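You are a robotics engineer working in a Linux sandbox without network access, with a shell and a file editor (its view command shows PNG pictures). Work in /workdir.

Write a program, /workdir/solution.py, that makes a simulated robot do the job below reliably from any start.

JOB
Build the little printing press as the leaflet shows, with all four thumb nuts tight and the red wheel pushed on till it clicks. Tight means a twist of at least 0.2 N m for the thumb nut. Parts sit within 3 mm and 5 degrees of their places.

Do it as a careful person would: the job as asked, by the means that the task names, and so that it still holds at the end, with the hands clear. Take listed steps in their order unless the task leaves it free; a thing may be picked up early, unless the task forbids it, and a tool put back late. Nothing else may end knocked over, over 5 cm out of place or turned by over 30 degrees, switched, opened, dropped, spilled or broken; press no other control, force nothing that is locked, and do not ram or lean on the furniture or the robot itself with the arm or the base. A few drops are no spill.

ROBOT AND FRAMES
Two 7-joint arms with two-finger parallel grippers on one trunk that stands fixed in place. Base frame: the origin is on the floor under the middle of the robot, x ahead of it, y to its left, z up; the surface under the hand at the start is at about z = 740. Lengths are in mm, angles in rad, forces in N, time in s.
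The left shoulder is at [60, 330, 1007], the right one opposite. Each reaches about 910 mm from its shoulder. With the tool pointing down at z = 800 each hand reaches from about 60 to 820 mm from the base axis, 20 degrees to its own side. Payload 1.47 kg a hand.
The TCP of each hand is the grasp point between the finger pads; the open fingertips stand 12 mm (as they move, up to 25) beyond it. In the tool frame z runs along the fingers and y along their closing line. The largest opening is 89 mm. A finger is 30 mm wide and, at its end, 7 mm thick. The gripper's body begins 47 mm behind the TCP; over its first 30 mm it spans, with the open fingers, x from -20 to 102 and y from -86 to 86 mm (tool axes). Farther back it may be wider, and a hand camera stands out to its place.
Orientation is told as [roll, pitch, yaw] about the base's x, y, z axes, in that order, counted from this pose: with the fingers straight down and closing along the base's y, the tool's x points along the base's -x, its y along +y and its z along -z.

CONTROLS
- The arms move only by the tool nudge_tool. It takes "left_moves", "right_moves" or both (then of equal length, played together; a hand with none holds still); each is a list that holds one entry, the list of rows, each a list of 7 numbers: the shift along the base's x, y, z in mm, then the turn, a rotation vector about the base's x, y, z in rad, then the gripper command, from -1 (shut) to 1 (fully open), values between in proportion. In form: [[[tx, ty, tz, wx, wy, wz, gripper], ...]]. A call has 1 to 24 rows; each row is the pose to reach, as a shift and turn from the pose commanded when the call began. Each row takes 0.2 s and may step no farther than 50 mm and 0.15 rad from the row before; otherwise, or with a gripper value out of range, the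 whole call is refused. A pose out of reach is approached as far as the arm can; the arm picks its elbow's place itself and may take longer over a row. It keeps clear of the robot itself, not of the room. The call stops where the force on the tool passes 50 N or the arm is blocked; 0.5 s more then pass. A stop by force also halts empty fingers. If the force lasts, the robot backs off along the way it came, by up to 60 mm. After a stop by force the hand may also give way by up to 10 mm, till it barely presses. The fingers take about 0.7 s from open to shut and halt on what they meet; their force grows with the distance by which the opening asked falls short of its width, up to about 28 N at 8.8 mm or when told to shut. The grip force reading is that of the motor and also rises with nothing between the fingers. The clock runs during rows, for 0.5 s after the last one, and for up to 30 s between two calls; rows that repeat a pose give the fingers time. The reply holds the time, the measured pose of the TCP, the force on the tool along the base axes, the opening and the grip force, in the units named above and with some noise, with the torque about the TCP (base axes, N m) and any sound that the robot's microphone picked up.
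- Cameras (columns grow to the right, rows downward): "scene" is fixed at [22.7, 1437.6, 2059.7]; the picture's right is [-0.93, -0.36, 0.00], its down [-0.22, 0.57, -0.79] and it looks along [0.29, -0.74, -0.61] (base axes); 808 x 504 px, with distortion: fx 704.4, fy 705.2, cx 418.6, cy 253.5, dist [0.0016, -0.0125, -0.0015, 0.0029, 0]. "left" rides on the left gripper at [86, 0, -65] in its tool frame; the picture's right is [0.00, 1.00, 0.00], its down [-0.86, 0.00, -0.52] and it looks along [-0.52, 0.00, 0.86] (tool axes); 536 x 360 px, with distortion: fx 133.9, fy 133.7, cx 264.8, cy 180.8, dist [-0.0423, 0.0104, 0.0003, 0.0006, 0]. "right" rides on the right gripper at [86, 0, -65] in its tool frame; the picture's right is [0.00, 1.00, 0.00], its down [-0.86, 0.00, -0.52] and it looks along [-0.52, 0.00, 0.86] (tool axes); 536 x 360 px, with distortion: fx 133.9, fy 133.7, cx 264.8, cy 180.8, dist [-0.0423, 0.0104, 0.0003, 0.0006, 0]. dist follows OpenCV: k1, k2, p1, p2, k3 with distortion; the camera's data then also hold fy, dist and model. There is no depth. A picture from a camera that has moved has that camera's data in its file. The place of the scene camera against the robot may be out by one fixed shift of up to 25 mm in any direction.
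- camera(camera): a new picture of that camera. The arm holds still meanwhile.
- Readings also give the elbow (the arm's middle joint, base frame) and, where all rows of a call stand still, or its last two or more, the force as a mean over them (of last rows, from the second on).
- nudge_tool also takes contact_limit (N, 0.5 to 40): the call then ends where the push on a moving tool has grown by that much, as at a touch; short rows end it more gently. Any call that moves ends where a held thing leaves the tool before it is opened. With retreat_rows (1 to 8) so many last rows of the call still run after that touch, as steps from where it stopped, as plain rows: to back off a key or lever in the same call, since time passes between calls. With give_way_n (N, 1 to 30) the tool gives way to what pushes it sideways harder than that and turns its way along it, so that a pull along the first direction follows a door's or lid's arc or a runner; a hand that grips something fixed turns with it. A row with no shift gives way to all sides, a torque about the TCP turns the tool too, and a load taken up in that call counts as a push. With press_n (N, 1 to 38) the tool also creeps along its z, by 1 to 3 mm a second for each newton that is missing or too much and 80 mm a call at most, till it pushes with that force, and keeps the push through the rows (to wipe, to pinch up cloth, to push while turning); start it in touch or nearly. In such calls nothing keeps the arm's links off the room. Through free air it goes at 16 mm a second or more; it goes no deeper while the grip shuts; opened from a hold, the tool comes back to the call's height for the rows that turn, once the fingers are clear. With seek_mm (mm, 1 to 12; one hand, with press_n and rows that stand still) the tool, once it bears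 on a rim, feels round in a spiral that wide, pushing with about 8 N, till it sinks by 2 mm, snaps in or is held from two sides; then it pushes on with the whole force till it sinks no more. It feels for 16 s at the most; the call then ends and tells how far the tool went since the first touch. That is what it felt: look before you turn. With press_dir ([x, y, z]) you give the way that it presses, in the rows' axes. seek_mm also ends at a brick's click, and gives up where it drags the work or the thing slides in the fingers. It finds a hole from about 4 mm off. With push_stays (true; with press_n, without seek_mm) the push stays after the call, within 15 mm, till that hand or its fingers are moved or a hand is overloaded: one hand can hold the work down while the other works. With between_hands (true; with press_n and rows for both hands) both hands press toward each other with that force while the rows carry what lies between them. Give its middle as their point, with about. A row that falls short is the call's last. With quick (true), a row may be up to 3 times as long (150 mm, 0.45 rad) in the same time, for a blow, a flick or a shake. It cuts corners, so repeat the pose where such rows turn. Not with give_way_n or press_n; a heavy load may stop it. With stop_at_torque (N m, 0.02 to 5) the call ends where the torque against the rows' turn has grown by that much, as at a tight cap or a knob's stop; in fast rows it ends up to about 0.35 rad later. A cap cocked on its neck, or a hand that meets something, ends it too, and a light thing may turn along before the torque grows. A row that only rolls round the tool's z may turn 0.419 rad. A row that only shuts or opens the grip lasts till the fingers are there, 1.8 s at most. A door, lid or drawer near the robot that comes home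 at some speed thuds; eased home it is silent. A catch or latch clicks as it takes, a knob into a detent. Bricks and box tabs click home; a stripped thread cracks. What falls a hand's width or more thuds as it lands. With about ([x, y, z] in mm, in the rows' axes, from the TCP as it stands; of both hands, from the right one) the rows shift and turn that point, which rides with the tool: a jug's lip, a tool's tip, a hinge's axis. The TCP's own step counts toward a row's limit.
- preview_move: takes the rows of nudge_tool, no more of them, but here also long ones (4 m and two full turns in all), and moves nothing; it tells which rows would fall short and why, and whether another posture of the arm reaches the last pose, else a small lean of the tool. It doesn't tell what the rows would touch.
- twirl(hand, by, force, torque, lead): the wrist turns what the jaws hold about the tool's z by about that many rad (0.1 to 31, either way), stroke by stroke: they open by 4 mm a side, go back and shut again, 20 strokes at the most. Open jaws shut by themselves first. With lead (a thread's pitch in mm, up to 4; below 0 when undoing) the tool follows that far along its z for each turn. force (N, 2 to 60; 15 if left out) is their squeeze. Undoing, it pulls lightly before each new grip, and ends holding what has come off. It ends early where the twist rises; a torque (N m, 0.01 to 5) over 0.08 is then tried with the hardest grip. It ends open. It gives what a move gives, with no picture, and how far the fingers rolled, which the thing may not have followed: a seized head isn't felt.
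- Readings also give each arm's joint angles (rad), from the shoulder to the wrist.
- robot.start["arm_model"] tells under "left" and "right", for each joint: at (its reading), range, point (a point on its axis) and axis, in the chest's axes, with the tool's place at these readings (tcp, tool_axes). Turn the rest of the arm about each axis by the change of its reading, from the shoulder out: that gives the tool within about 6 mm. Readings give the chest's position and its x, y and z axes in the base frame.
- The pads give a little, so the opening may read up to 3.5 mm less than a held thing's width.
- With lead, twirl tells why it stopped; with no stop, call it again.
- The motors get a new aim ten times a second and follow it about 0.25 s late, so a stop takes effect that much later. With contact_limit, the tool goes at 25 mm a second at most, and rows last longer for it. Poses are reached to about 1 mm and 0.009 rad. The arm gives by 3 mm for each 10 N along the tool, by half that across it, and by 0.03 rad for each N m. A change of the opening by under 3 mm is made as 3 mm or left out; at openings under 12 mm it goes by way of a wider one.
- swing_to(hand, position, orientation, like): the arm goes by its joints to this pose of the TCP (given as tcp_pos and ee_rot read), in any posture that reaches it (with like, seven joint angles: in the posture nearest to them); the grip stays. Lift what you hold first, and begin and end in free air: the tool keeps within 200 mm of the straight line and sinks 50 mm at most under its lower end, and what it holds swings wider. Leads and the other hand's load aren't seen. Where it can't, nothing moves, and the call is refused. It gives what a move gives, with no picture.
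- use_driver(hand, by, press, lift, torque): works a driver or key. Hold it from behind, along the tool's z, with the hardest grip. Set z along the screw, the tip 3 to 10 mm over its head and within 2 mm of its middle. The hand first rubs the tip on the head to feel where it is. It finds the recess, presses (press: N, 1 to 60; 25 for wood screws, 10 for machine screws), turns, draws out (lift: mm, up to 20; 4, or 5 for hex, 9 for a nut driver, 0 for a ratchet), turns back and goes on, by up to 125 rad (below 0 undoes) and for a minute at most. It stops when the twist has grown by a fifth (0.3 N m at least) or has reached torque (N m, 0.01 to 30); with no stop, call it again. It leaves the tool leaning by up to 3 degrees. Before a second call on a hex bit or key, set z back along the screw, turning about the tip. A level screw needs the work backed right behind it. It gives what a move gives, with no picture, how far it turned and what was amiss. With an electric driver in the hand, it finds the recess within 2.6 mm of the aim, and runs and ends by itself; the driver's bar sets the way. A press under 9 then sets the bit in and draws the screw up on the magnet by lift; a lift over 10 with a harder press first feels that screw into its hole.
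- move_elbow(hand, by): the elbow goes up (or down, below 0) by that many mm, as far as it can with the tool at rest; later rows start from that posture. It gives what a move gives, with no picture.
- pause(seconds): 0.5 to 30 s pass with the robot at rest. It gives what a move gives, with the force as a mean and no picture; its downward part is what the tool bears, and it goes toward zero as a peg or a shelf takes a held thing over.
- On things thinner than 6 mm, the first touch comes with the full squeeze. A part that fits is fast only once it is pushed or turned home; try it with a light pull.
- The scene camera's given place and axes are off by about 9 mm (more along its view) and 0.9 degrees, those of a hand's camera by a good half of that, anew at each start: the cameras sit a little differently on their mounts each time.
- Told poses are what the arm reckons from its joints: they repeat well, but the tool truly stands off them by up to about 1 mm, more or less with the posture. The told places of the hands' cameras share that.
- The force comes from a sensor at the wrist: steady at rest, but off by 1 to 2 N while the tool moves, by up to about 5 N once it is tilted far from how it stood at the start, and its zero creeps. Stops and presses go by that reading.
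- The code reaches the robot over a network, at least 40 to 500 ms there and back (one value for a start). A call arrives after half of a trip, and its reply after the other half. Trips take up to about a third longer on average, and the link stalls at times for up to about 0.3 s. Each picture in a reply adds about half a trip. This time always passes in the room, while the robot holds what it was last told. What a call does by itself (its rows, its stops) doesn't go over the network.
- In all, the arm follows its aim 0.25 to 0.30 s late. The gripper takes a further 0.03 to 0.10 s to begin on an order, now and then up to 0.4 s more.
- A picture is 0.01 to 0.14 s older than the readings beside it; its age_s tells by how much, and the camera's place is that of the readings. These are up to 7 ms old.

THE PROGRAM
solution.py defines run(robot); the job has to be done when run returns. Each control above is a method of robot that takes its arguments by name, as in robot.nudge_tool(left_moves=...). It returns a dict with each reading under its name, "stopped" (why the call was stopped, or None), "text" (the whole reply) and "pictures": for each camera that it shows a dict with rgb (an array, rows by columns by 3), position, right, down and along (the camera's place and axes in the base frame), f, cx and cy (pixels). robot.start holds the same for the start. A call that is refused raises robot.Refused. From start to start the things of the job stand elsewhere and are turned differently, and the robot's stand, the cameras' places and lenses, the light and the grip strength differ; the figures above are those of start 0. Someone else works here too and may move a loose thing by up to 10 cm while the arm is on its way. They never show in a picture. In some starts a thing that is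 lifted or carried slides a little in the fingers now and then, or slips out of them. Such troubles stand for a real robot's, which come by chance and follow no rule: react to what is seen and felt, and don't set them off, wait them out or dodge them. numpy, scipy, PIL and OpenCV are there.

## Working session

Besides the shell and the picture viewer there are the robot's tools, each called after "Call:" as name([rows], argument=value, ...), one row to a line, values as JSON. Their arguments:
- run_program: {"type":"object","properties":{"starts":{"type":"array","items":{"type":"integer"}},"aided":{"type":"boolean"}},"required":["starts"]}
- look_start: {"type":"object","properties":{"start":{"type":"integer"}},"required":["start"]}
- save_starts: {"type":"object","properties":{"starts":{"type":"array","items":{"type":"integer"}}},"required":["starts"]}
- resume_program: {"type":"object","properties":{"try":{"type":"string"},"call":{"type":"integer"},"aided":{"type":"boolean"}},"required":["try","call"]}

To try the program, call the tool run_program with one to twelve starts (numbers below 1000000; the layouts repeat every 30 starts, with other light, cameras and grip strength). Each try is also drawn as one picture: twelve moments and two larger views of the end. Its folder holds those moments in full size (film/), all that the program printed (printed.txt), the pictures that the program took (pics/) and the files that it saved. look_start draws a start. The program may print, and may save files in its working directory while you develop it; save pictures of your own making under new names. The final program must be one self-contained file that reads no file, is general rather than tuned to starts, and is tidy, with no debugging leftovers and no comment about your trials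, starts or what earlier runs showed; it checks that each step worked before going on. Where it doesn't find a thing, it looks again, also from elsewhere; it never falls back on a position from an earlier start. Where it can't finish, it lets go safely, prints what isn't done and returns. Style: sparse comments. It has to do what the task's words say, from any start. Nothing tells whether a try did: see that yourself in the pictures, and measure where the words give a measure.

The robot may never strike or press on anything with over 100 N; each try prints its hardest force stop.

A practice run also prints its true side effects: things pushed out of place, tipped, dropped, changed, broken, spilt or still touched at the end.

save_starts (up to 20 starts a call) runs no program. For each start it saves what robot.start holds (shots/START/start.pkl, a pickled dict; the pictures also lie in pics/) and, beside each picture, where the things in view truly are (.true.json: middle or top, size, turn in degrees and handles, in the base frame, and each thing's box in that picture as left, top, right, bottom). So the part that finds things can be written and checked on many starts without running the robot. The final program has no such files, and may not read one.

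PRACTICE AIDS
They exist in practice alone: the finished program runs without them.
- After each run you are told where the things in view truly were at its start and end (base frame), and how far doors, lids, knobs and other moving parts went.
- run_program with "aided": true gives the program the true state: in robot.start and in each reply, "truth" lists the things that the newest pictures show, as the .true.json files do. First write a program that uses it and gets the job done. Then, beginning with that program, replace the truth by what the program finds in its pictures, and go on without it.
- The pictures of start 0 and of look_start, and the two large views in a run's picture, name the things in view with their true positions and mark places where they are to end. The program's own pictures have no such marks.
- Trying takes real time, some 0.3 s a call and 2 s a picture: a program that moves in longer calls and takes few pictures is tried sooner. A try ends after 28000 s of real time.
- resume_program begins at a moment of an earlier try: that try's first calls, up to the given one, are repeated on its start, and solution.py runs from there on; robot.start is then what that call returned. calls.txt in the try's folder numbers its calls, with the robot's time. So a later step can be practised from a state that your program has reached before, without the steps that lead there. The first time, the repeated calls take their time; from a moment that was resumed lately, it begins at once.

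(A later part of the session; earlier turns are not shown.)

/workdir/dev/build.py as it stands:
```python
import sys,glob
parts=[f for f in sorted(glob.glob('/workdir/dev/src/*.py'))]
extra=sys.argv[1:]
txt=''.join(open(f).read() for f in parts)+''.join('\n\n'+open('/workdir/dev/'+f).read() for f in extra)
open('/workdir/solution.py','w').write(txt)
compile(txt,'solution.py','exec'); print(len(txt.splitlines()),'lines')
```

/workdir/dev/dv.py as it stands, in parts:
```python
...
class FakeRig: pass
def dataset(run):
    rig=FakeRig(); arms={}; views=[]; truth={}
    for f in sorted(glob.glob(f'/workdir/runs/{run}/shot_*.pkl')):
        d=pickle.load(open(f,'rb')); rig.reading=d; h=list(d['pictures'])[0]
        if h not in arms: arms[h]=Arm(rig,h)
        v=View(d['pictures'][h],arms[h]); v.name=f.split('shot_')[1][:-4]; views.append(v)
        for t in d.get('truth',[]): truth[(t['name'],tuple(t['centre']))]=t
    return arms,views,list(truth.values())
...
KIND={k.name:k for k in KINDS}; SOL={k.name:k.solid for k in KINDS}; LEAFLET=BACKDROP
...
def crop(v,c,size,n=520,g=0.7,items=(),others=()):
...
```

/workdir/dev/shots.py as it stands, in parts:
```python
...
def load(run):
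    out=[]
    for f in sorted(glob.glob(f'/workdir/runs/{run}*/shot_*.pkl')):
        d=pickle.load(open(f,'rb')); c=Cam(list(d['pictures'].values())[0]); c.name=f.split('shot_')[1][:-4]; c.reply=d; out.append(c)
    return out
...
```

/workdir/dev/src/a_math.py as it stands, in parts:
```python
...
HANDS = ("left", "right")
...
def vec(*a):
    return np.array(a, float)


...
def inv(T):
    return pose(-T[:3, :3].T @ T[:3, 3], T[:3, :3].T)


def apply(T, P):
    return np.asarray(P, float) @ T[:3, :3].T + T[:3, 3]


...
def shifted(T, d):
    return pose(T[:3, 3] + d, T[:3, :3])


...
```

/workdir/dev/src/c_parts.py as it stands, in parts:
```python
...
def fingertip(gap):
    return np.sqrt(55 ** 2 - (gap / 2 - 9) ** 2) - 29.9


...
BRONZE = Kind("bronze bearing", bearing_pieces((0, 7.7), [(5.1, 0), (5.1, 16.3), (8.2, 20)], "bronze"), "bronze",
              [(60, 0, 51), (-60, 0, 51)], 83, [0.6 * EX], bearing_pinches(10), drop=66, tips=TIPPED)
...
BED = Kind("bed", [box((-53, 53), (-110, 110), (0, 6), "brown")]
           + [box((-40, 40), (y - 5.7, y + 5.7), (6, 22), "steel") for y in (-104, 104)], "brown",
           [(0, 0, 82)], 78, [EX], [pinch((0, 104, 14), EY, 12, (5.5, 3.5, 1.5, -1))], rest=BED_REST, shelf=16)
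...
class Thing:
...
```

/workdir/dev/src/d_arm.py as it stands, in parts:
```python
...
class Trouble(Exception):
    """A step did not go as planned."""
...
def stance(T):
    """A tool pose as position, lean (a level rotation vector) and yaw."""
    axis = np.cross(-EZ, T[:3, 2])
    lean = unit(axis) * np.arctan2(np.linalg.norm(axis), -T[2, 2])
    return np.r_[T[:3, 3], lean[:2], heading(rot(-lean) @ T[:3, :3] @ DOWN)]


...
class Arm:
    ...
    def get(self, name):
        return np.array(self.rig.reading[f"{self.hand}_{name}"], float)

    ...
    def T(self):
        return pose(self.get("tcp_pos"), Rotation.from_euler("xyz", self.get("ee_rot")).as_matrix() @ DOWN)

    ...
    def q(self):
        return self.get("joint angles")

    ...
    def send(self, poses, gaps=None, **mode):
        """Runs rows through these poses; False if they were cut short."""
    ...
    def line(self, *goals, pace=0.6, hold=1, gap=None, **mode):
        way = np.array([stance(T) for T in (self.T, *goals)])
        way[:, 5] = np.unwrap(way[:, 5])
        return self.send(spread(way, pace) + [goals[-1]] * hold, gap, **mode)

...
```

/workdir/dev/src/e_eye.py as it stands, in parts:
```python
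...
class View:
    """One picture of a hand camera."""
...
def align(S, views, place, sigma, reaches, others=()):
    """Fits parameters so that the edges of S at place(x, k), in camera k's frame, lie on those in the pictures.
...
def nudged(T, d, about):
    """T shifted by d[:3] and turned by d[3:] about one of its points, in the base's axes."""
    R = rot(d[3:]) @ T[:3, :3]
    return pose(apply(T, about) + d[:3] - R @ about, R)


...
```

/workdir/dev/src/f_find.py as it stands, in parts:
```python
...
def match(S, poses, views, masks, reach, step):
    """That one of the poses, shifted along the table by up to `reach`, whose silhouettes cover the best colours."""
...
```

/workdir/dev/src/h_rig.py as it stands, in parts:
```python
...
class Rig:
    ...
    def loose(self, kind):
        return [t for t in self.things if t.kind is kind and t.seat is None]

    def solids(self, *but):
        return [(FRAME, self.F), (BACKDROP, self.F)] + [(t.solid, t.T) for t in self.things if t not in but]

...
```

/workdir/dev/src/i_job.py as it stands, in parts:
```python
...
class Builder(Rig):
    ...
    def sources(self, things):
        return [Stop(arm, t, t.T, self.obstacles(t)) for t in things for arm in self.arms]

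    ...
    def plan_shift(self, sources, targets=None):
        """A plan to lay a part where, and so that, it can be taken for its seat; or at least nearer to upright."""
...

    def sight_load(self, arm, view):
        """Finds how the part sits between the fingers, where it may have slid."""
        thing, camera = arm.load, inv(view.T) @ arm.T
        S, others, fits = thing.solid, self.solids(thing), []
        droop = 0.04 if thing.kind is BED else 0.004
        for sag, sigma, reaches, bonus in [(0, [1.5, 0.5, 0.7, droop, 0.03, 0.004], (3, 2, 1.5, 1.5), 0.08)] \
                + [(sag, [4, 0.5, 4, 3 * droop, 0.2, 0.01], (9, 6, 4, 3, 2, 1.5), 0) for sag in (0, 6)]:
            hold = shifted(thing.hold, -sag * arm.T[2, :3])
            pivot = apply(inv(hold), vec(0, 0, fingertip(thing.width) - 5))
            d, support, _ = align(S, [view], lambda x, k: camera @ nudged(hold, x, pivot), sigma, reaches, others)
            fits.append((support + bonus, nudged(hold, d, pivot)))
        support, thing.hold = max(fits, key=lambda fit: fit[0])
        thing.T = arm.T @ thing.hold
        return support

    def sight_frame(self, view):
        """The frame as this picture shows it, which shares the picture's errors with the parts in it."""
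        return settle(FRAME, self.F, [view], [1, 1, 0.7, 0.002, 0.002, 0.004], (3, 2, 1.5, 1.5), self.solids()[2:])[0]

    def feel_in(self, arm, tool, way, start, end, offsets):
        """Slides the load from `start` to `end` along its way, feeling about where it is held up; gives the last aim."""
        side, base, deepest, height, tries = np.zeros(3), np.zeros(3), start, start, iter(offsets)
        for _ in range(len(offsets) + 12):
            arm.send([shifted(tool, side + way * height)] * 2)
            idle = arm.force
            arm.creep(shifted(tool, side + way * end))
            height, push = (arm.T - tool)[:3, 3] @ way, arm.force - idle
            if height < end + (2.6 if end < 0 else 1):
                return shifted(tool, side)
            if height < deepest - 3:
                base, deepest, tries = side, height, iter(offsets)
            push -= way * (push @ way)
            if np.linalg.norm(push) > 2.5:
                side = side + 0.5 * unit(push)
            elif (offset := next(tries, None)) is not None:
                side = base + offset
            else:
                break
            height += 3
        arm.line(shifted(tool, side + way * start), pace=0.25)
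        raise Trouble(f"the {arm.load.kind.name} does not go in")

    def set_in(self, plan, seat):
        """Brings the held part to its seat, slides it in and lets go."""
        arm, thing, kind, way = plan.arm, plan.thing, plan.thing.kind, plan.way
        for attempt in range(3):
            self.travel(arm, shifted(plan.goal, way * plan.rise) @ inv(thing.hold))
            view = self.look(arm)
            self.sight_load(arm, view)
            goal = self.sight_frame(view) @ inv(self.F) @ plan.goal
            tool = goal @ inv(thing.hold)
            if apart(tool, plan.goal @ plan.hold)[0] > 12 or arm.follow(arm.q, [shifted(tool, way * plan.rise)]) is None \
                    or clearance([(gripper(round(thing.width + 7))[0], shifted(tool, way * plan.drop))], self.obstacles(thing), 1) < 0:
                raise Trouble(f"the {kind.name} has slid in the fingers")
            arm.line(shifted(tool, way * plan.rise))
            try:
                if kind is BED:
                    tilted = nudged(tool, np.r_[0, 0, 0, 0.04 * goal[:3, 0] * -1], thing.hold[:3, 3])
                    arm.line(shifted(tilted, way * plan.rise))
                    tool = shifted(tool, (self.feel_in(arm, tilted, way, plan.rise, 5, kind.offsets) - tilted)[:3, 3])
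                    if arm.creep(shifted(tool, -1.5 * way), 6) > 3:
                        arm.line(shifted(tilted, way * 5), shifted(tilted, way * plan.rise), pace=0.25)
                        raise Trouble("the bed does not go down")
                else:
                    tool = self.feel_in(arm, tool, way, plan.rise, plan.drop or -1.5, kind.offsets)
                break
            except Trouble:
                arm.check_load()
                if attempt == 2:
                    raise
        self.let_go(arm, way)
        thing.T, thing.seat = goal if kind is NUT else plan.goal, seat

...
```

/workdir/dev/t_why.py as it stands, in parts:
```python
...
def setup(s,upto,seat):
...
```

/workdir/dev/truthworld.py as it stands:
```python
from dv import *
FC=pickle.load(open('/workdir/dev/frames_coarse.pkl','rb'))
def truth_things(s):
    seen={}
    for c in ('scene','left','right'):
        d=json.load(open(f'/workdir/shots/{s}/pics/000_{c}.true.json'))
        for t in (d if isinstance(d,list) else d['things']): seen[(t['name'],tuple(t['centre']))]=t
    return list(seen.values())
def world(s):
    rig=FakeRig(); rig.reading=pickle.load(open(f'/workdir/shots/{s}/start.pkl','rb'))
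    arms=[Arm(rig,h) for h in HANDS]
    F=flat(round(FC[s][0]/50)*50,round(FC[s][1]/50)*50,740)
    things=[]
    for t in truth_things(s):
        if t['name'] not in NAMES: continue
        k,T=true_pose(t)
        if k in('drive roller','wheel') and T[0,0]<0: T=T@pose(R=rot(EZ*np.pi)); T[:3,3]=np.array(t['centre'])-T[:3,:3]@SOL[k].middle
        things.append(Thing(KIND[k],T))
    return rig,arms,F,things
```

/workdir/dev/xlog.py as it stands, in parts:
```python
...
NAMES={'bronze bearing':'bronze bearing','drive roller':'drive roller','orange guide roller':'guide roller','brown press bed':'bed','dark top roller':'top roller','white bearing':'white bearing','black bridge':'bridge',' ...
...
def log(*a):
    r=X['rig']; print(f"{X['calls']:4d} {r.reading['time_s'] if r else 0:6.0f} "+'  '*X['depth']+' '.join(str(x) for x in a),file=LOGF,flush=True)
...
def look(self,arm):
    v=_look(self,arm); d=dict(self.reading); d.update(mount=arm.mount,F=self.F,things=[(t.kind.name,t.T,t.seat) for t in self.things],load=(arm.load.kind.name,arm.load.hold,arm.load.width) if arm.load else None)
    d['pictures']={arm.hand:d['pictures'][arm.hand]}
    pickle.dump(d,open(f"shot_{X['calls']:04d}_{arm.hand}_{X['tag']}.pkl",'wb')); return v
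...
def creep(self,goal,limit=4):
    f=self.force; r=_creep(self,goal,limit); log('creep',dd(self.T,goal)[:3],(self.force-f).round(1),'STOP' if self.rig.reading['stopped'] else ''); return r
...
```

```bash
cd /workdir/runs/018_start0; ls | wc -l; cut -c1-170 log.txt | head -330
```

```text
101
   0      0 survey
   1      2   swing left
   2      5   swing right
  16     31   swing left
  27     48   F [649.58 -99.53 739.97] 0.01 16 things []
  27     48 shift
  27     48 mount bronze bearing 0
  27     48   take <right bronze bearing@[452. -98. 750.] w18.7 gap43 d4 [ -0.  -5. 180.]->[  5.   0. -90.]>
  29     61     examine 0.38 [-0.1  0.2  0.1 -0.  -0.  -0.5]
  31     65     creep [ 0.1 -0.8 -0.6] [ 0.3 -0.4 -0.6] 
  33     68     held gap 18.7 truth-est [ 0.1 -0.2 28. ]
  33     68   set_in <right bronze bearing@[452. -98. 750.] w18.7 gap43 d4 [ -0.  -5. 179.]->[  5.   0. -90.]> 0
  36     75     load 0.79 [-0.3 -0.6 -0.2  0.1  4.5 -0. ] truth-est [0.7 1.1 0.8]
  36     75     frame [-0.2 -0.2 -0.1]
  39     82     creep [-0.5 -0.8 47.2] [ 0.9 -1.2 -0.5] STOP
  41     84     creep [ 0.1 -0.5 48.1] [-2.4 -0.9  3.9] STOP
  43     86     creep [ 0.  -0.7 48.1] [ 1.2  0.9 -0.3] STOP
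  45     89     creep [ 0.7 -0.8 48.8] [0.  2.3 3.5] STOP
  47     92     creep [-0.6 -0.7 49.3] [2.2 4.3 1.7] STOP
  49     94     creep [-1.  -1.2 50.7] [-2.3  0.2  2.4] STOP
  51     97     creep [ 1.6 -0.7 42.4] [ 0.4  0.1 -1.5] STOP
  53    100     creep [ 0.8 -0.8 41.7] [-1.   3.4  1.3] STOP
  55    102     creep [ 0.6 -1.2 42.3] [-1.  -1.1  1. ] STOP
  57    105     creep [ 1.3 -1.  43.2] [-5.6  1.3  1.4] STOP
  59    108     creep [ 2.  -1.  42.3] [ 0.4  0.3 -0.6] STOP
  61    110     creep [-0.2 -0.8 43.6] [ 0.1  1.6 -0.8] STOP
  63    113     creep [ 2.1 -0.9 48.5] [-7.8  1.2  1.1] STOP
  65    116     creep [ 2.4 -1.  49.1] [-5.5 -0.2  1.1] STOP
  67    118     creep [ 2.8 -1.  52.1] [-4.3  0.6  1. ] STOP
  69    121     creep [ 3.5 -1.2 53.7] [-9.7 -1.4  3.3] STOP
  71    123     creep [ 3.9 -0.7 55.9] [-10.1  -1.4   3.4] STOP
  73    126     creep [ 4.5 -0.9 60.6] [-8.9 -1.4  0.4] STOP
  75    129     creep [ 4.7 -1.  63.5] [-14.9  -2.4   4.2] STOP
  77    131     creep [ 4.9 -0.9 65.8] [-15.3  -2.5   5.3] STOP
  80    134     load 0.75 [ 0.5  0.3  0.   0.  -0.1  0. ] truth-est [0.6 1.  0.5]
  80    134     frame [-0.1 -0.  -0.1]
  83    142     creep [-0.2 -0.6 22.5] [ 0.6 -1.3 -0.7] STOP
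  85    144     creep [-0.1 -0.6 25.8] [1.4 0.4 0. ] STOP
  87    147     creep [ 0.5 -0.8 20.7] [-0.1  0.7  1. ] STOP
  89    150     creep [-0.6 -0.7 22.7] [-2.7  0.7  2.6] STOP
  91    152     creep [-0.  -0.7 23.8] [0.3 3.3 1.6] STOP
  93    155     creep [-0.2 -1.  22. ] [-0.5 -0.6  1.8] STOP
  95    157     creep [ 1.1 -0.5 21.7] [0.  0.3 0.1] STOP
  97    160     creep [-1.2 -0.6 23.2] [-0.7  0.6  1.6] STOP
  99    162     creep [ 1.7 -0.6 24.9] [-2.3  2.9  1.1] STOP
 101    165     creep [ 1.6 -1.1 25.7] [-1.   0.3  1.2] STOP
 103    168     creep [-1.7 -0.6 24.6] [0.1 1.1 0.7] STOP
 105    170     creep [ 2.  -0.4 26.7] [-6.5  1.   2.6] STOP
 107    173     creep [ 2.5 -0.8 29.2] [-0.2 -0.1 -1.2] STOP
 110    177     load 0.69 [ 0.1  0.  -0.   0.  -0.   0. ] truth-est [0.7 0.4 0.6]
 110    177     frame [-0.  -0.  -0.4]
 113    181     creep [ 1.1  0.1 73.2] [ 0.1 -0.1  1. ] STOP
 116    189     creep [-0.1 -0.5 -0.4] [0.1 0.2 0.2] 
 119    193   frame [ 0.  -0.2 -0.1]
 119    193   gauge [0. 0. 0.] 0.0 [-3.   0.9] truth-est [ 0.4 -0.5  0. ]
 119    193 mount bronze bearing 1
 119    193   take <right bronze bearing@[ 805. -234.  750.] w18.7 gap43 d36 [-10. -11. 137.]->[-15.   0.  90.]>
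 122    202     examine 0.41 [-0.2 -0.5  0.2 -0.   0.  -0. ]
 124    207     creep [-0.4  0.3 -0.3] [-0.6  0.3  0.7] 
 126    210     held gap 18.7 truth-est [-0.4 -0.5 28. ]
 126    210   set_in <right bronze bearing@[ 804. -235.  750.] w18.7 gap43 d36 [-10. -11. 137.]->[-15.   0.  90.]> 1
 128    215     load 0.57 [ 0.1  0.3  0.  -0.  -0.5 -0. ] truth-est [ 0.2 -0.2  0.2]
 128    215     frame [ 0.4 -0.2 -0.2]
 131    219     creep [ 0.3  0.2 41.3] [0.  0.  0.9] STOP
 133    225     creep [-0.5 -0.   0.5] [-2.3  0.   1.2] 
 136    228   frame [ 0.4 -0.  -0.1]
 136    228   gauge [-0.8  0.1  0.3] 0.42 [-2.1 32.1] truth-est [ 0.4 -0.4  0. ]
 136    228 mount drive roller 0
 136    228   take <left drive roller@[652. 123. 766.] w36 gap60 d0 [ 1. -5. 16.]->[-12.  -5.   1.]>
 138    236     swing right
 141    240     examine 0.17 [ 0.3 -0.2 -0.4  0.  -0.  -0.4]
 143    245     creep [0.1 0.1 0.7] [0.1 0.1 0.1] 
 145    248     held gap 36.0 truth-est [-0.3 -0.7 28.1]
 145    248   set_in <left drive roller@[652. 123. 766.] w36 gap60 d0 [ 1. -5. 16.]->[-12.  -5.   1.]> 0
 147    252     load 0.56 [ 0.3 -0.3 -0.4  0.   0.   0. ] truth-est [-0.2 -0.3 -0.3]
 147    252     frame [ 0.7 -0.1  0.2]
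 151    263     creep [1.  0.  1.6] [ 0.3 -0.7  3.1] 
 154    266   frame [0.8 0.  0.3]
 154    266   gauge [1.1 0.  0.3] 0.34 [   1.1 3507.9] truth-est [ 1.7 -0.5  0. ]
 154    266 mount guide roller 0
 154    266   take <left guide roller@[627. 263. 757.] w18 gap42 d0 [  -0.    0. -164.]->[0. 0. 0.]>
 157    275     examine 0.4 [-1.  -0.  -0.5  0.  -0.1  0.1]
 159    280     creep [-0.1 -0.3  0.8] [0.1 0.1 0. ] 
 161    283     held gap 18.0 truth-est [ 1.3  0.2 27.1]
 161    283   set_in <left guide roller@[626. 263. 757.] w18 gap42 d0 [   0.   -0. -164.]->[0. 0. 0.]> 0
 164    293     load 0.63 [ 0.6  0.1  0.3 -0.  -1.3 -0.1] truth-est [-0.5 -0.4  0.5]
 164    293     frame [ 0.7 -0.1  0.1]
 167    299     creep [0.8 0.3 1.7] [-1.8  0.5  2.5] 
 170    302   frame [ 0.9 -0.2 -0. ]
 170    302   gauge [ 1.3 -0.  -2.4] 0.64 [   2.6 1475.5] truth-est [ 1.4 -0.5  0. ]
 170    302 mount guide roller 1
 170    302   take <left guide roller@[613. 311. 757.] w18 gap42 d0 [   1.   -5. -164.]->[ -24.   -5. -179.]>
 173    311     examine 0.23 [-1.  -0.5 -0.2  0.  -0.1  0.1]
 175    315     creep [-0.2  0.3 -0.4] [0. 0. 0.] 
 177    318     held gap 18.0 truth-est [ 0.1  0.1 28.1]
 177    318   set_in <left guide roller@[612. 311. 757.] w18 gap42 d0 [   1.   -5. -164.]->[ -24.   -5. -179.]> 1
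 180    325     load 0.67 [ 1.4  0.3  0.2 -0.  -0.3  0.1] truth-est [-0.5  0.  -0. ]
 180    325     frame [ 0.5 -0.3  0.4]
 183    331     creep [-0.6  0.2  1.1] [-1.5  2.   3.6] 
 186    335   frame [ 0.2 -0.3  0.2]
 186    335   gauge [-0.3  0.3  0.7] 0.61 [   2.2 1562.5] truth-est [-0.6 -0.5  0. ]
 186    335 mount bed 0
 186    335   take <right bed@[ 710. -419.  767.] w12 gap36 d0 [  -0.   -0. -175.]->[   0.    0. -180.]>
 188    341     swing left
 191    345     examine 0.25 [-1.3  0.1 -0.4  0.1 -0.2 -0.7]
 193    350     creep [ 0.7 -0.2  0.6] [-0.4  0.1  0.4] 
 195    353     held gap 11.9 truth-est [ 3.  -0.1 27.8]
 195    353   set_in <right bed@[ 709. -419.  766.] w12 gap36 d0 [   0.   -0. -176.]->[   0.    0. -180.]> 0
 197    358     load 0.6 [ 1.6  0.2  0.6 -0.2 -0.2  0.2] truth-est [ 1.1 -0.3  0.4]
 197    358     frame [ 0.2 -0.3 -0. ]
 201    365     creep [ 0.1 -0.8 41.9] [0.6 0.6 0.6] STOP
 203    368     creep [ 0.4  0.4 41.7] [0.3 0.3 1.1] STOP
 205    373     creep [ 0.3 -0.4 -0.1] [-0.3 -0.2 -0.1] 
 206    376     creep [0.2 0.3 0.4] [ 0.4 -0.2  1.1] 
 209    379   frame [ 0.1 -0.1 -0.1]
 209    379   gauge [-0.6  1.8 -2.1] 0.55 [   2.1 7592.8] truth-est [1.4 0.5 0. ]
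 209    379 mount top roller 0
 209    379   take <left top roller@[645. 199. 768.] w40 gap64 d0 [-1.  5. 16.]->[ -12.   -5. -179.]>
 212    387     examine 0.41 [-0.  -0.1  0.2  0.  -0.  -0.5]
 214    391     creep [-0.3 -0.1  0.1] [-0.1 -0.1  0. ] 
 216    394     held gap 40.1 truth-est [-0.  -0.4 27. ]
 216    394   set_in <left top roller@[645. 198. 768.] w40 gap64 d0 [-1.  5. 16.]->[ -12.   -5. -179.]> 0
 219    405     load 0.69 [-0.2  0.6  0.2  0.  -0.2 -0.1] truth-est [ 0.3  0.8 -0.1]
 219    405     frame [ 0.4 -0.3 -0.1]
 222    412     creep [-0.1  0.   1.9] [0.3 0.2 3.1] 
 225    415   frame [ 0.6 -0.3  0.1]
 225    415   gauge [-0.5  1.6 -0.1] 0.4 [   2.8 4315.8] truth-est [0.4 1.5 0. ]
 225    415 mount white bearing 0
 225    415   take <right white bearing@[ 567. -285.  753.] w18.7 gap43 d19 [-4.  3. 48.]->[  5.   0. -90.]>
 227    422     swing left
 231    430     examine 0.33 [-0.3 -0.4 -0.1  0.   0.   0.2]
 233    435     creep [ 0.5 -0.8  0.1] [-0.1 -0.3  0.6] 
 235    438     held gap 18.7 truth-est [ 0.4  0.4 28. ]
 235    438   set_in <right white bearing@[ 567. -285.  753.] w18.7 gap43 d19 [-4.  3. 48.]->[  5.   0. -90.]> 0
 239    451     load 0.42 [-0.8 -0.2 -0.   0.   0.5 -0. ] truth-est [ 0.4 -0.3 -0.1]
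 239    451     frame [ 0.  -0.3 -0.3]
 242    456     creep [ 0.1  0.1 -0. ] [-0.1 -0.4  0.4] 
 245    459   frame [ 0.1 -0.2 -0.2]
 245    459   gauge [-0.   0.3 -0. ] 0.72 [  2.3 340.5] truth-est [ 0.4 -0.5  0. ]
 245    459 push_home white bearing@[ 710. -100.  853.]
 245    459   push right [   0.   -5. -180.]
 247    467   creep [-0.   0.3  2.6] [0.5 0.3 0.5] STOP
 254    476   pushed
 254    476 mount white bearing 1
 254    476   take <right white bearing@[ 373. -361.  753.] w18.7 gap43 d19 [  2.   5. 159.]->[ -5.   0. -90.]>
 256    481     examine 0.49 [ 0.4 -0.2  0.4  0.  -0.  -0.5]
 258    486     creep [-0.   0.3  0.2] [-0.1 -0.2 -0.5] 
 260    489     held gap 18.7 truth-est [-1.   0.4 28. ]
 260    489   set_in <right white bearing@[ 373. -361.  753.] w18.7 gap43 d19 [  2.   5. 159.]->[ -5.   0. -90.]> 1
 263    497     load 0.67 [-0.7 -0.3  0.2  0.  -0.3 -0. ] truth-est [ 0.9  0.1 -0. ]
 263    497     frame [-0.1  0.1  0.2]
 266    502     creep [-0.2 -0.2 -0.8] [ 0.3  0.  -0.4] 
 269    505   frame [-0.1  0.3  0.2]
 269    505   gauge [ 0.1 -0.4  3.6] 0.78 [  1.5 397.4] truth-est [0.4 0.6 5. ]
 269    505 push_home white bearing@[ 590. -100.  853.]
 269    505   push right [   0.    5. -180.]
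 271    513   creep [0.2 0.2 2.2] [-1.9 -0.8  3.2] 
 276    520   pushed
 276    520 mount bridge 0
 276    520   take <right bridge@[ 473. -328.  753.] w20 gap44 d0 [  -1.    5. -170.]->[ 5.  0. 90.]>
 278    524     examine 0.49 [ 0.2  0.2  0.1 -0.   0.   0. ]
 280    529     creep [ 0.6  0.3 -0. ] [0.  0.2 0.4] 
 282    532     held gap 20.1 truth-est [-0.2  0.  28.2]
 282    532   set_in <right bridge@[ 473. -328.  753.] w20 gap44 d0 [  -1.    5. -170.]->[ 5.  0. 90.]> 0
 285    539     load 0.51 [ 0.3  0.4 -0.1  0.   0.2  0.1] truth-est [ 0.6 -0.1  0.7]
 285    539     frame [-0.1 -0.4 -0.3]
 288    545     creep [ 0.2 -0.7  2.2] [ 0.3 -0.3  3.1] 
 291    548   frame [ 0.  -0.4 -0.2]
 291    548   gauge [ 0.3 -0.1  0.3] 0.62 [   2.  1233.9] truth-est [ 0.4 -0.5  0.2]
 291    548 mount bridge 1
 291    548   take <right bridge@[ 497. -472.  753.] w20 gap44 d0 [  -0.   -0. -180.]->[  0.   0. -90.]>
 293    554     examine 0.44 [ 0.4  0.2  0.4 -0.   0.  -0. ]
 295    558     creep [-0.3 -0.5  0.1] [-0.3 -0.1  0.1] 
 297    561     held gap 20.1 truth-est [-0.1 -1.1 28. ]
 297    561   set_in <right bridge@[ 497. -472.  753.] w20 gap44 d0 [  -0.   -0. -180.]->[  0.   0. -90.]> 1
 300    568     load 0.64 [-0.7 -0.7  0.9  0.  -0.3 -0. ] truth-est [1.1 0.4 1.2]
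 300    568     frame [-0.1  0.3  0.1]
 303    574     creep [-0.3 -0.6  0.7] [-0.5 -0.1  1.7] 
 306    577   frame [0.1 0.3 0.2]
 306    577   gauge [-0.3 -1.5 -1.5] 0.64 [   2.2 1255.3] truth-est [ 0.4 -0.4  0.2]
 306    577 mount thumb nut 0
 306    577   take <right thumb nut@[ 485. -220.  748.] w24.8 gap49 d0 [  1.   5. -16.]->[   1.   -5. -168.]>
 308    587     examine 0.43 [-0.1 -0.5 -0.  -0.   0.  -0.6]
 310    591     creep [0.5 0.2 0.1] [ 0.2  0.  -0.2] 
 312    594     held gap 23.1 truth-est [ 0.6  0.8 28.5]
 312    594   set_in <right thumb nut@[ 484. -221.  748.] w24.8 gap49 d0 [  1.   5. -17.]->[   1.   -5. -168.]> 0
 315    604     load 0.66 [-0.3  0.1 -0.   0.   0.2  0. ] truth-est [-0.2 -0.2  0.2]
 315    604     frame [ 0.4  0.  -0. ]
 318    608     creep [-0.1 -0.2  1.5] [ 0.  -0.2  0.5] STOP
 321    612   frame [ 0.6  0.2 -0.3]
 321    612   gauge [-0.5  0.2  1. ] 0.52 [  0.9 478.7] truth-est [ 0.  -0.5 -0.5]
 321    612 tighten thumb nut@[710. -58. 889.]
 321    612   stroke right 19 [  8.   0. -88.]
 323    619   creep [ 0.1 -0.4 -0.5] [-0.2  0.6 -0.3] 
 362    787   tight
 362    787 mount thumb nut 1
 362    787   take <right thumb nut@[ 533. -144.  748.] w24.8 gap35 d0 [ -1. -10.  -8.]->[-10.  -3. -72.]>
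 364    796     examine 0.25 [-0.4  0.1 -0.1  0.  -0.  -0.4]
 366    801     creep [0.3 0.3 0.3] [-0.6 -0.2 -0.4] 
 368    803     held gap 24.8 truth-est [ 1.1  0.2 27.5]
 368    803   set_in <right thumb nut@[ 533. -144.  748.] w24.8 gap35 d0 [ -1. -10.  -8.]->[-10.  -3. -72.]> 1
 370    809     load 0.59 [-0.4 -0.4 -0.1  0.   0.1 -0. ] truth-est [ 0.2  0.3 -0. ]
 370    809     frame [ 0.2 -0.   0. ]
 373    814     creep [-0.  -0.   1.7] [-1.  -0.1  3. ] 
 376    817   frame [ 0.3 -0.1  0.2]
 376    817   gauge [-0.5  0.3  0.5] 0.5 [  1.8 512.6] truth-est [ 0.2 -0.4 -0.5]
 376    817 tighten thumb nut@[ 710. -142.  889.]
 376    817   stroke right 19 [  0.  -0. -88.]
 378    822   creep [-0.1 -0.4  0.4] [-0.2  0.2  0. ] 
 424   1001   tight
 424   1001 mount thumb nut 2
 424   1001   take <left thumb nut@[782. 279. 748.] w24.8 gap49 d0 [ -0.  -5. 177.]->[   1.   -5. -168.]>
 427   1010     examine 0.31 [-0.7 -0.1 -0.1 -0.   0.  -0.2]
 429   1015     creep [-0.   0.1 -0.4] [ 0.1 -0.2  0. ] 
 431   1018     held gap 24.8 truth-est [ 0.9 -0.1 27.5]
 431   1018   set_in <left thumb nut@[781. 279. 748.] w24.8 gap49 d0 [ -0.  -5. 177.]->[   1.   -5. -168.]> 2
 433   1023     load 0.65 [ 0.1  0.3  0.1  0.   0.6 -0. ] truth-est [-0.1  0.8  0.4]
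 433   1023     frame [ 0.6 -0.3  0.1]
 436   1028     creep [-0.4 -0.1  1.4] [-0.4  0.4  0.6] STOP
 439   1031   frame [ 0.7 -0.2 -0.1]
 439   1031   gauge [-0.1  0.6  1.4] 0.6 [  1.8 481.9] truth-est [-0.2 -0.2 -0.6]
 439   1031 tighten thumb nut@[590. -58. 890.]
 439   1031   stroke left 19 [   0.   -0. -144.]
 441   1036   creep [-0.1  0.   0.3] [ 0.1  0.1 -0.1] 
 504   1240   tight
 504   1240 mount thumb nut 3
 504   1240   shift
 504   1240   forget thumb nut@[ 748. -139.  747.]
 504   1240   !! Trouble no thumb nut can be taken
 504   1240 mount thumb nut 3
 504   1240   search thumb nut
 506   1252     swing left
 511   1260   shift
 511   1260   forget thumb nut@[ 746. -139.  748.]
 511   1260   !! Trouble no thumb nut can be taken
 511   1260 mount thumb nut 3
 511   1260   search thumb nut
 515   1269   shift
 515   1269   forget thumb nut@[ 747. -138.  748.]
 515   1269   !! Trouble no thumb nut can be taken
 515   1269 mount thumb nut 3
 515   1269   search thumb nut
 519   1278   shift
 519   1278   forget thumb nut@[ 747. -139.  748.]
 519   1278   !! Trouble no thumb nut can be taken
 519   1278 mount thumb nut 3
 519   1278   search thumb nut
 523   1287   shift
 523   1287   forget thumb nut@[ 747. -139.  748.]
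 523   1287   !! Trouble no thumb nut can be taken
 523   1287 mount thumb nut 3
 523   1287   search thumb nut
 527   1296   shift
 527   1296   forget thumb nut@[ 747. -139.  748.]
 527   1296   !! Trouble no thumb nut can be taken
 527   1296 mount thumb nut 3
 527   1296   search thumb nut
 531   1304   shift
 531   1304   forget thumb nut@[ 747. -139.  748.]
 531   1304   !! Trouble no thumb nut can be taken
 531   1304 mount thumb nut 3
 531   1304   search thumb nut
 535   1313   shift
 535   1313   forget thumb nut@[ 747. -138.  748.]
 535   1313   !! Trouble no thumb nut can be taken
 535   1313 mount thumb nut 3
 535   1313   search thumb nut
 539   1322   shift
 539   1322   forget thumb nut@[ 747. -138.  748.]
 539   1322   !! Trouble no thumb nut can be taken
 539   1322 mount thumb nut 3
 539   1322   search thumb nut
 543   1331   shift
 543   1331   forget thumb nut@[ 747. -139.  748.]
 543   1331   !! Trouble no thumb nut can be taken
 544   1338 end; cpu 67
```

View /workdir/runs/018_start0/film.png

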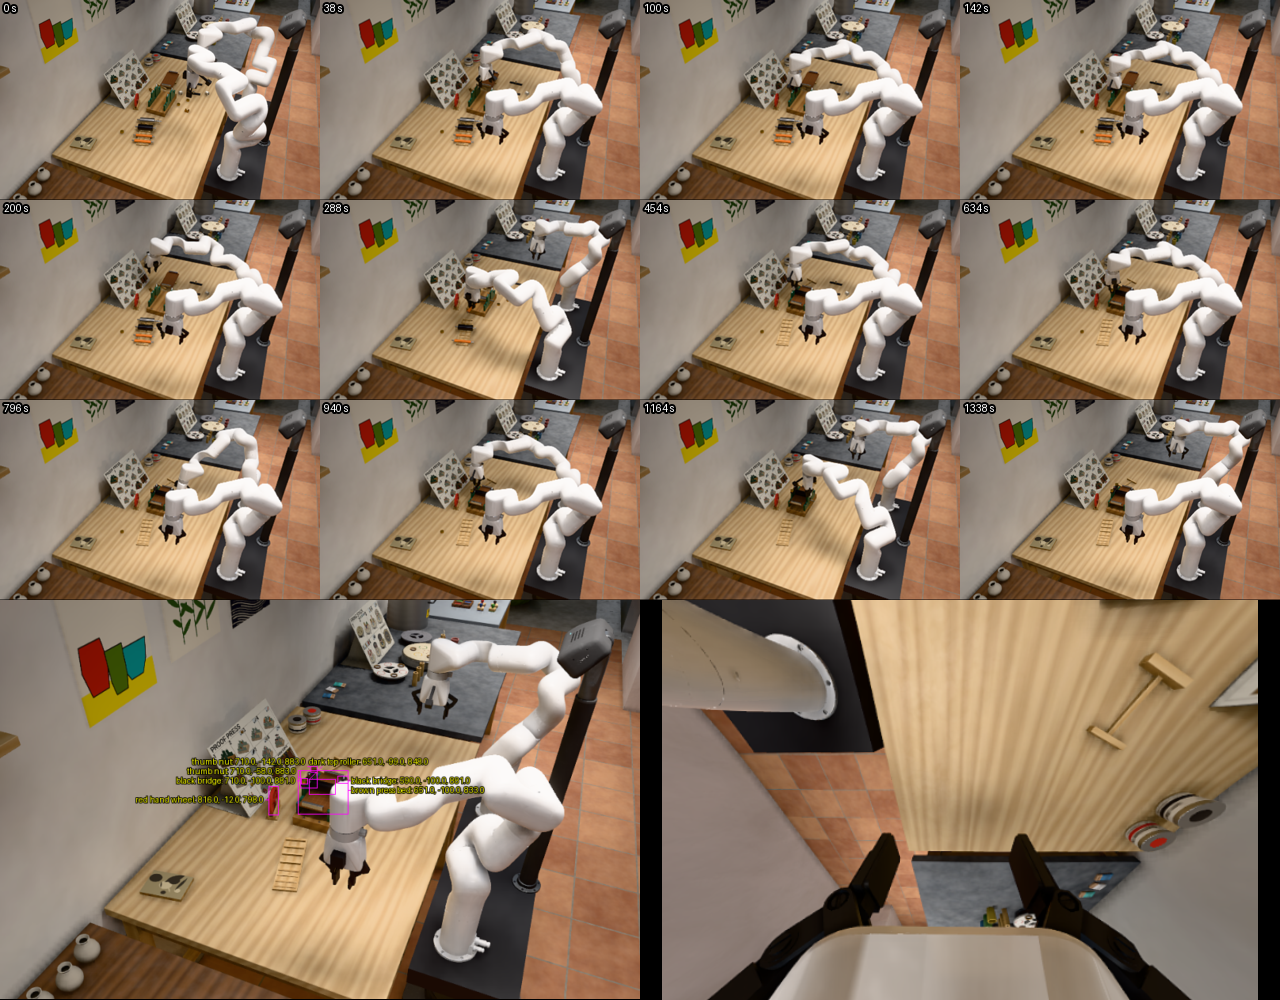

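```bash
cd /workdir/dev; export OMP_NUM_THREADS=1 OPENBLAS_NUM_THREADS=1; cat > t_hid.py <<'E'
from truthworld import *
for run in sorted(glob.glob('/workdir/runs/009_*')+glob.glob('/workdir/runs/011_*')):
    s=int(run.split('start')[1]); known=truth_things(s); new={}
    for f in glob.glob(run+'/shot_*.pkl'):
        for t in pickle.load(open(f,'rb')).get('truth',[]):
            if t['name'] in NAMES and min(np.linalg.norm(np.subtract(t['centre'],k['centre'])) for k in known)>5: new[tuple(np.round(t['centre']))]=t
    _,_,F,th=world(s)
    print(s,len(th),F[:2,3],[(t['name'],t['centre'],(np.array(t['centre'])-F[:3,3])[:2],t['yaw']) for t in new.values()])
E
python t_hid.py
```

```text
0 15 [ 650. -100.] [('thumb nut', [747.0, -139.0, 747.0], array([ 97., -39.]), 8.0)]
1 15 [ 650. -150.] [('thumb nut', [773.0, -213.0, 747.0], array([123., -63.]), 178.0)]
12 16 [ 700. -100.] []
17 16 [650. -50.] []
18 15 [650.   0.] [('thumb nut', [769.0, 67.0, 747.0], array([119.,  67.]), -31.0)]
2 16 [ 650. -200.] []
22 16 [650.   0.] []
28 15 [ 650. -200.] [('bronze bearing', [752.0, -268.0, 750.0], array([102., -68.]), 125.0)]
4 15 [650.   0.] [('white bearing', [808.0, -47.0, 753.0], array([158., -47.]), -114.0)]
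5 15 [ 650. -150.] [('thumb nut', [802.0, -207.0, 747.0], array([152., -57.]), -153.0)]
7 15 [ 650. -100.] [('bronze bearing', [792.0, -178.0, 750.0], array([142., -78.]), 50.0)]
9 15 [650.   0.] [('white bearing', [791.0, -86.0, 753.0], array([141., -86.]), 97.0)]
```

```bash
cd /workdir/dev; export OMP_NUM_THREADS=1 OPENBLAS_NUM_THREADS=1; python - <<'E'
p='truthworld.py'; s=open(p).read()
s=s.replace("    return list(seen.values())","""    if s in HIDDEN: n,c,y=HIDDEN[s]; seen[0]=dict(name=n,centre=c,yaw=y)
    return list(seen.values())""")
s=s.replace("def truth_things","""HIDDEN={0:('thumb nut',[747,-139,747.5],8),1:('thumb nut',[773,-213,747.5],0),18:('thumb nut',[769,67,747.5],0),28:('bronze bearing',[752,-268,750],125),4:('white bearing',[808,-47,753],-114),5:('thumb nut',[802,-207,747.5],0),7:('bronze bearing',[792,-178,750],50),9:('white bearing',[791,-86,753],97)}
def truth_things""")
open(p,'w').write(s)
E
cat > t_clear.py <<'E'
from t_why import *
for s in map(int,sys.argv[1:]):
    B=setup(s,BRONZE,0)
    for t in B.things:
        x,y,_=apply(inv(B.F),t.middle)
        if not t.kind.rest and 0<x<190 and abs(y)<125:
            t0=time.time(); q=B.plan_shift(B.sources([t])); print(s,B.F[1,3],t.kind.name,round(x),round(y),'FAIL' if q is None else (q.arm.hand,q.width,np.degrees(stance(t.T@q.turn@q.hold)[3:]).round()),round(time.time()-t0))
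E
(python t_clear.py 0 1 18 28 > o0.txt 2>&1 & python t_clear.py 4 5 7 9 2 > o1.txt 2>&1; wait); cat o0.txt o1.txt
```

```text
0 -100.0 thumb nut 97 -39 FAIL 3
1 -150.0 white bearing 141 -6 ('right', 34.5, array([19., -5., 76.])) 0
1 -150.0 thumb nut 123 -63 FAIL 3
18 0.0 bridge 143 -91 ('right', 13.4, array([ 17., -11.,  56.])) 0
18 0.0 thumb nut 119 -3 FAIL 0
18 0.0 thumb nut 119 67 FAIL 2
28 -200.0 bronze bearing 102 -68 FAIL 0
4 0.0 white bearing 158 -47 ('right', 18.7, array([  27.,  -12., -114.])) 0
5 -150.0 thumb nut 152 -57 ('right', 24.8, array([ 7., -7., 48.])) 1
7 -100.0 bronze bearing 142 -78 ('right', 18.7, array([   8.,   -6., -130.])) 0
9 0.0 white bearing 141 -86 ('right', 34.5, array([   6.,  -14., -155.])) 0
2 -200.0 white bearing 148 -96 ('right', 18.7, array([  14.,   -6., -113.])) 0
```

```bash
cd /workdir/dev; export OMP_NUM_THREADS=1 OPENBLAS_NUM_THREADS=1; cat >> dv.py <<'E'
def scene(f):
    """A Builder as it stood at a saved shot, and the view."""
    f=glob.glob(f'/workdir/runs/{f}*')[0]; d=pickle.load(open(f,'rb'))
    bot=FakeRig(); bot.start=d; bot.Refused=KeyError; B=Builder(bot); B.F=d['F']; h=list(d['pictures'])[0]
    for n,T,seat in d['things']: t=Thing(KIND[n],T); t.seat=seat; B.things.append(t)
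    a=B.arms[HANDS.index(h)]; a.mount=d['mount']
    if d.get('load'):
        n,hold,w=d['load']; c=B.loose(KIND[n]); a.load=t=c[d.get('index',0)]; t.hold,t.width=hold,w
    v=View(d['pictures'][h],a); v.d=d; return B,a,v
E
cat > t_v.py <<'E'
from dv import *
ims=[]
for n in ('0036','0080','0128'):
    B,a,v=scene('018_start0/shot_'+n); t=a.load; h0=t.hold.copy(); print(B.sight_load(a,v))
    for h in (h0,t.hold): ims.append(crop(v,apply(a.T@h,t.solid.middle),60,330,items=[(t.solid,a.T@h)]))
cv2.imwrite('/workdir/pics/a.png',np.vstack([np.hstack(ims[0::2]),np.hstack(ims[1::2])])[...,::-1])
E
python t_v.py
```

```text
0.7894303231397669
0.7712391496005201
0.5737594318634001
```

View /workdir/pics/a.png

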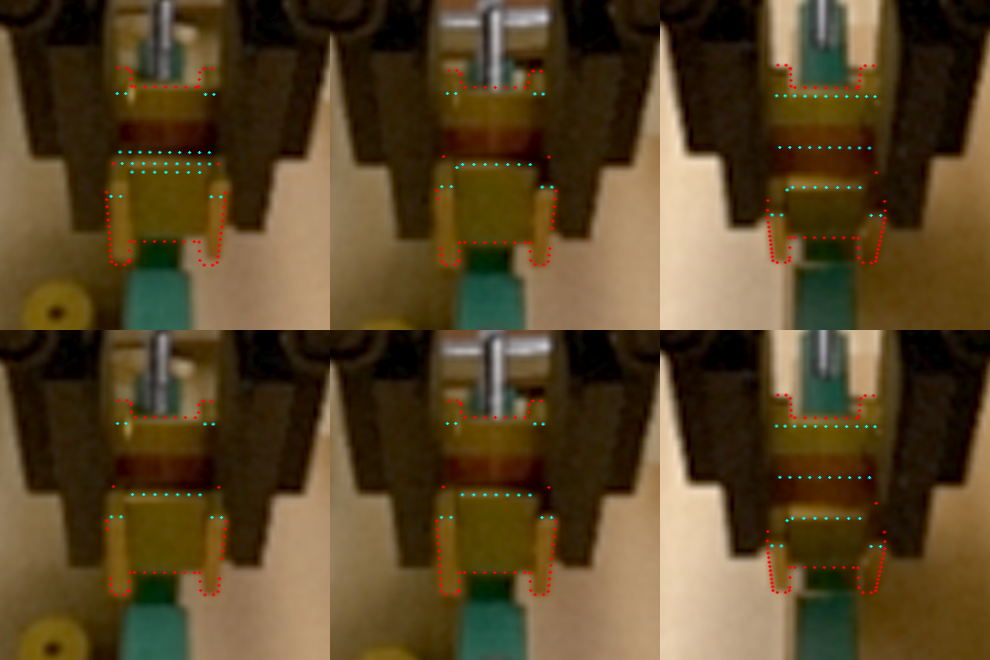

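```bash
cd /workdir/dev; export OMP_NUM_THREADS=1 OPENBLAS_NUM_THREADS=1; python - <<'E'
p='src/i_job.py'; s=open(p).read()
old=s[s.index("    def sight_load("):s.index("    def sight_frame(")]
new='''    def sight_load(self, arm, view):
        """Finds how the part sits between the fingers, where it may have slid."""
        thing, camera = arm.load, inv(view.T) @ arm.T
        S, others, droop = thing.solid, self.solids(thing), 0.04 if thing.kind is BED else 0.004

        def fit(sag, sigma, reaches):
            hold = shifted(thing.hold, -sag * arm.T[2, :3])
            pivot = apply(inv(hold), vec(0, 0, fingertip(thing.width) - 5))
            d, support, _ = align(S, [view], lambda x, k: camera @ nudged(hold, x, pivot), sigma, reaches, others)
            return support, nudged(hold, d, pivot)

        support, hold = fit(0, [1.5, 0.5, 0.7, droop, 0.012, 0.004], (3, 2, 1.5, 1.5))
        slid = max((fit(sag, [4, 0.5, 4, 3 * droop, 0.2, 0.01], (9, 6, 4, 3, 2, 1.5)) for sag in (0, 6)), key=lambda f: f[0])
        moved = np.linalg.norm(apply(slid[1], S.corners) - apply(hold, S.corners), axis=1).max()
        if slid[0] > support + (0.08 if moved > 2.5 else 0.3):
            support, hold = slid
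        thing.hold, thing.T = hold, arm.T @ hold
        return support

'''
s=s.replace(old,new)
old=s[s.index("    def feel_in("):s.index("    def set_in(")]
new='''    def feel_in(self, arm, tool, start, end):
        """Slides the load from `start` to `end` along its way, feeling about where it is held up; gives the last aim."""
        kind = arm.load.kind
        way, offsets = kind.way, iter(kind.offsets)
        side, base, deepest, height, eased = np.zeros(3), np.zeros(3), start, start, False
        arm.send([shifted(tool, way * start)] * 3)
        idle = arm.force
        for attempt in range(len(kind.offsets) + 12):
            arm.creep(shifted(tool, side + way * end), 8 if height < kind.drop else 4)
            offset, push = (arm.T - tool)[:3, 3], arm.force - idle
            height, push = offset @ way, push - way * (push @ way)
            if height < end + (3.2 if end < 0 else 1) or attempt > 4 and height < kind.drop - 8:
                return shifted(tool, side)
            if height < deepest - 3:
                base, deepest, offsets, eased = side, height, iter(kind.offsets), False
            if np.linalg.norm(push) > 2 and not eased:
                side = offset - way * height + 0.2 * push
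            elif (step := next(offsets, None)) is not None:
                side = base + step
            else:
                break
            eased = np.linalg.norm(push) > 2 and not eased
            arm.send([shifted(tool, side + way * (height + 3))] * 2)
        arm.line(shifted(tool, side + way * start), pace=0.25)
        raise Trouble(f"the {kind.name} does not go in")

'''
s=s.replace(old,new)
s=s.replace("self.feel_in(arm, tilted, way, plan.rise, 5, kind.offsets)","self.feel_in(arm, tilted, plan.rise, 5)")
s=s.replace("self.feel_in(arm, tool, way, plan.rise, plan.drop or -1.5, kind.offsets)","self.feel_in(arm, tool, plan.rise, plan.drop or -1.5)")
open(p,'w').write(s)
p='xlog.py'; s=open(p).read()
s=s.replace("    d['pictures']={arm.hand","    d['index']=self.loose(arm.load.kind).index(arm.load) if arm.load and arm.load.seat is None else 0\n    d['pictures']={arm.hand")
open(p,'w').write(s)
E
cat > summ.py <<'E'
import sys,glob,re
import numpy as np
def nums(t): return [float(x) for x in re.findall(r'-?\d+\.?\d*',t)]
for pat in sys.argv[1:]:
  for run in sorted(glob.glob(f'/workdir/runs/{pat}*')):
    L=open(run+'/log.txt').read().splitlines(); print('==',run.split('/')[-1],L[-1][:60]); ctx=''; stops=0; t0=0; tt=[]
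    for l in L:
        if not re.match(r'\s*\d+\s+\d+ ',l): print('   ',l[:150]); continue
        n,t,rest=l.split(None,2); w=rest.split()[0]; say=None
        if w in('mount','push_home','tighten','centre_bed','end;'):
            if stops>3: print(f'  {n} {ctx}: {stops} stops')
            stops=0; ctx=rest.split('@')[0]
        if w=='tighten': t0=int(n)
        if w=='tight': tt.append(int(n)-t0)
        if w=='creep' and 'STOP' in rest: stops+=1
        if w in('!!','..','search','forget','shift','rake','bed','F','sweep') and not(w=='..' and 'snap' in rest): say=rest
        if w=='..' and 'snap' in rest: say='snap'
        if w=='examine' and (nums(rest)[0]<0.12 or max(map(abs,nums(rest)[1:4]))>3): say=rest
        if w=='load':
            v=nums(rest)
            if v[0]<0.35 or max(map(abs,v[1:4]))>2.2 or max(map(abs,v[4:7]))>2.5 or len(v)>7 and max(map(abs,v[7:10]))>1.8: say=rest
        if w=='gauge':
            v=nums(rest)
            if v[5]>60 and (max(map(abs,v[:3]))>3 and 'white' not in ctx or v[3]<0.3 or v[4]<0.7) or len(v)>6 and max(map(abs,v[6:9]))>2.4 and 'white' not in ctx: say=rest
        if say: print(f'  {n} {ctx}: {say[:150]}')
    print('  tighten calls',tt)
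E
python build.py xlog.py
```

```text
1653 lines
```

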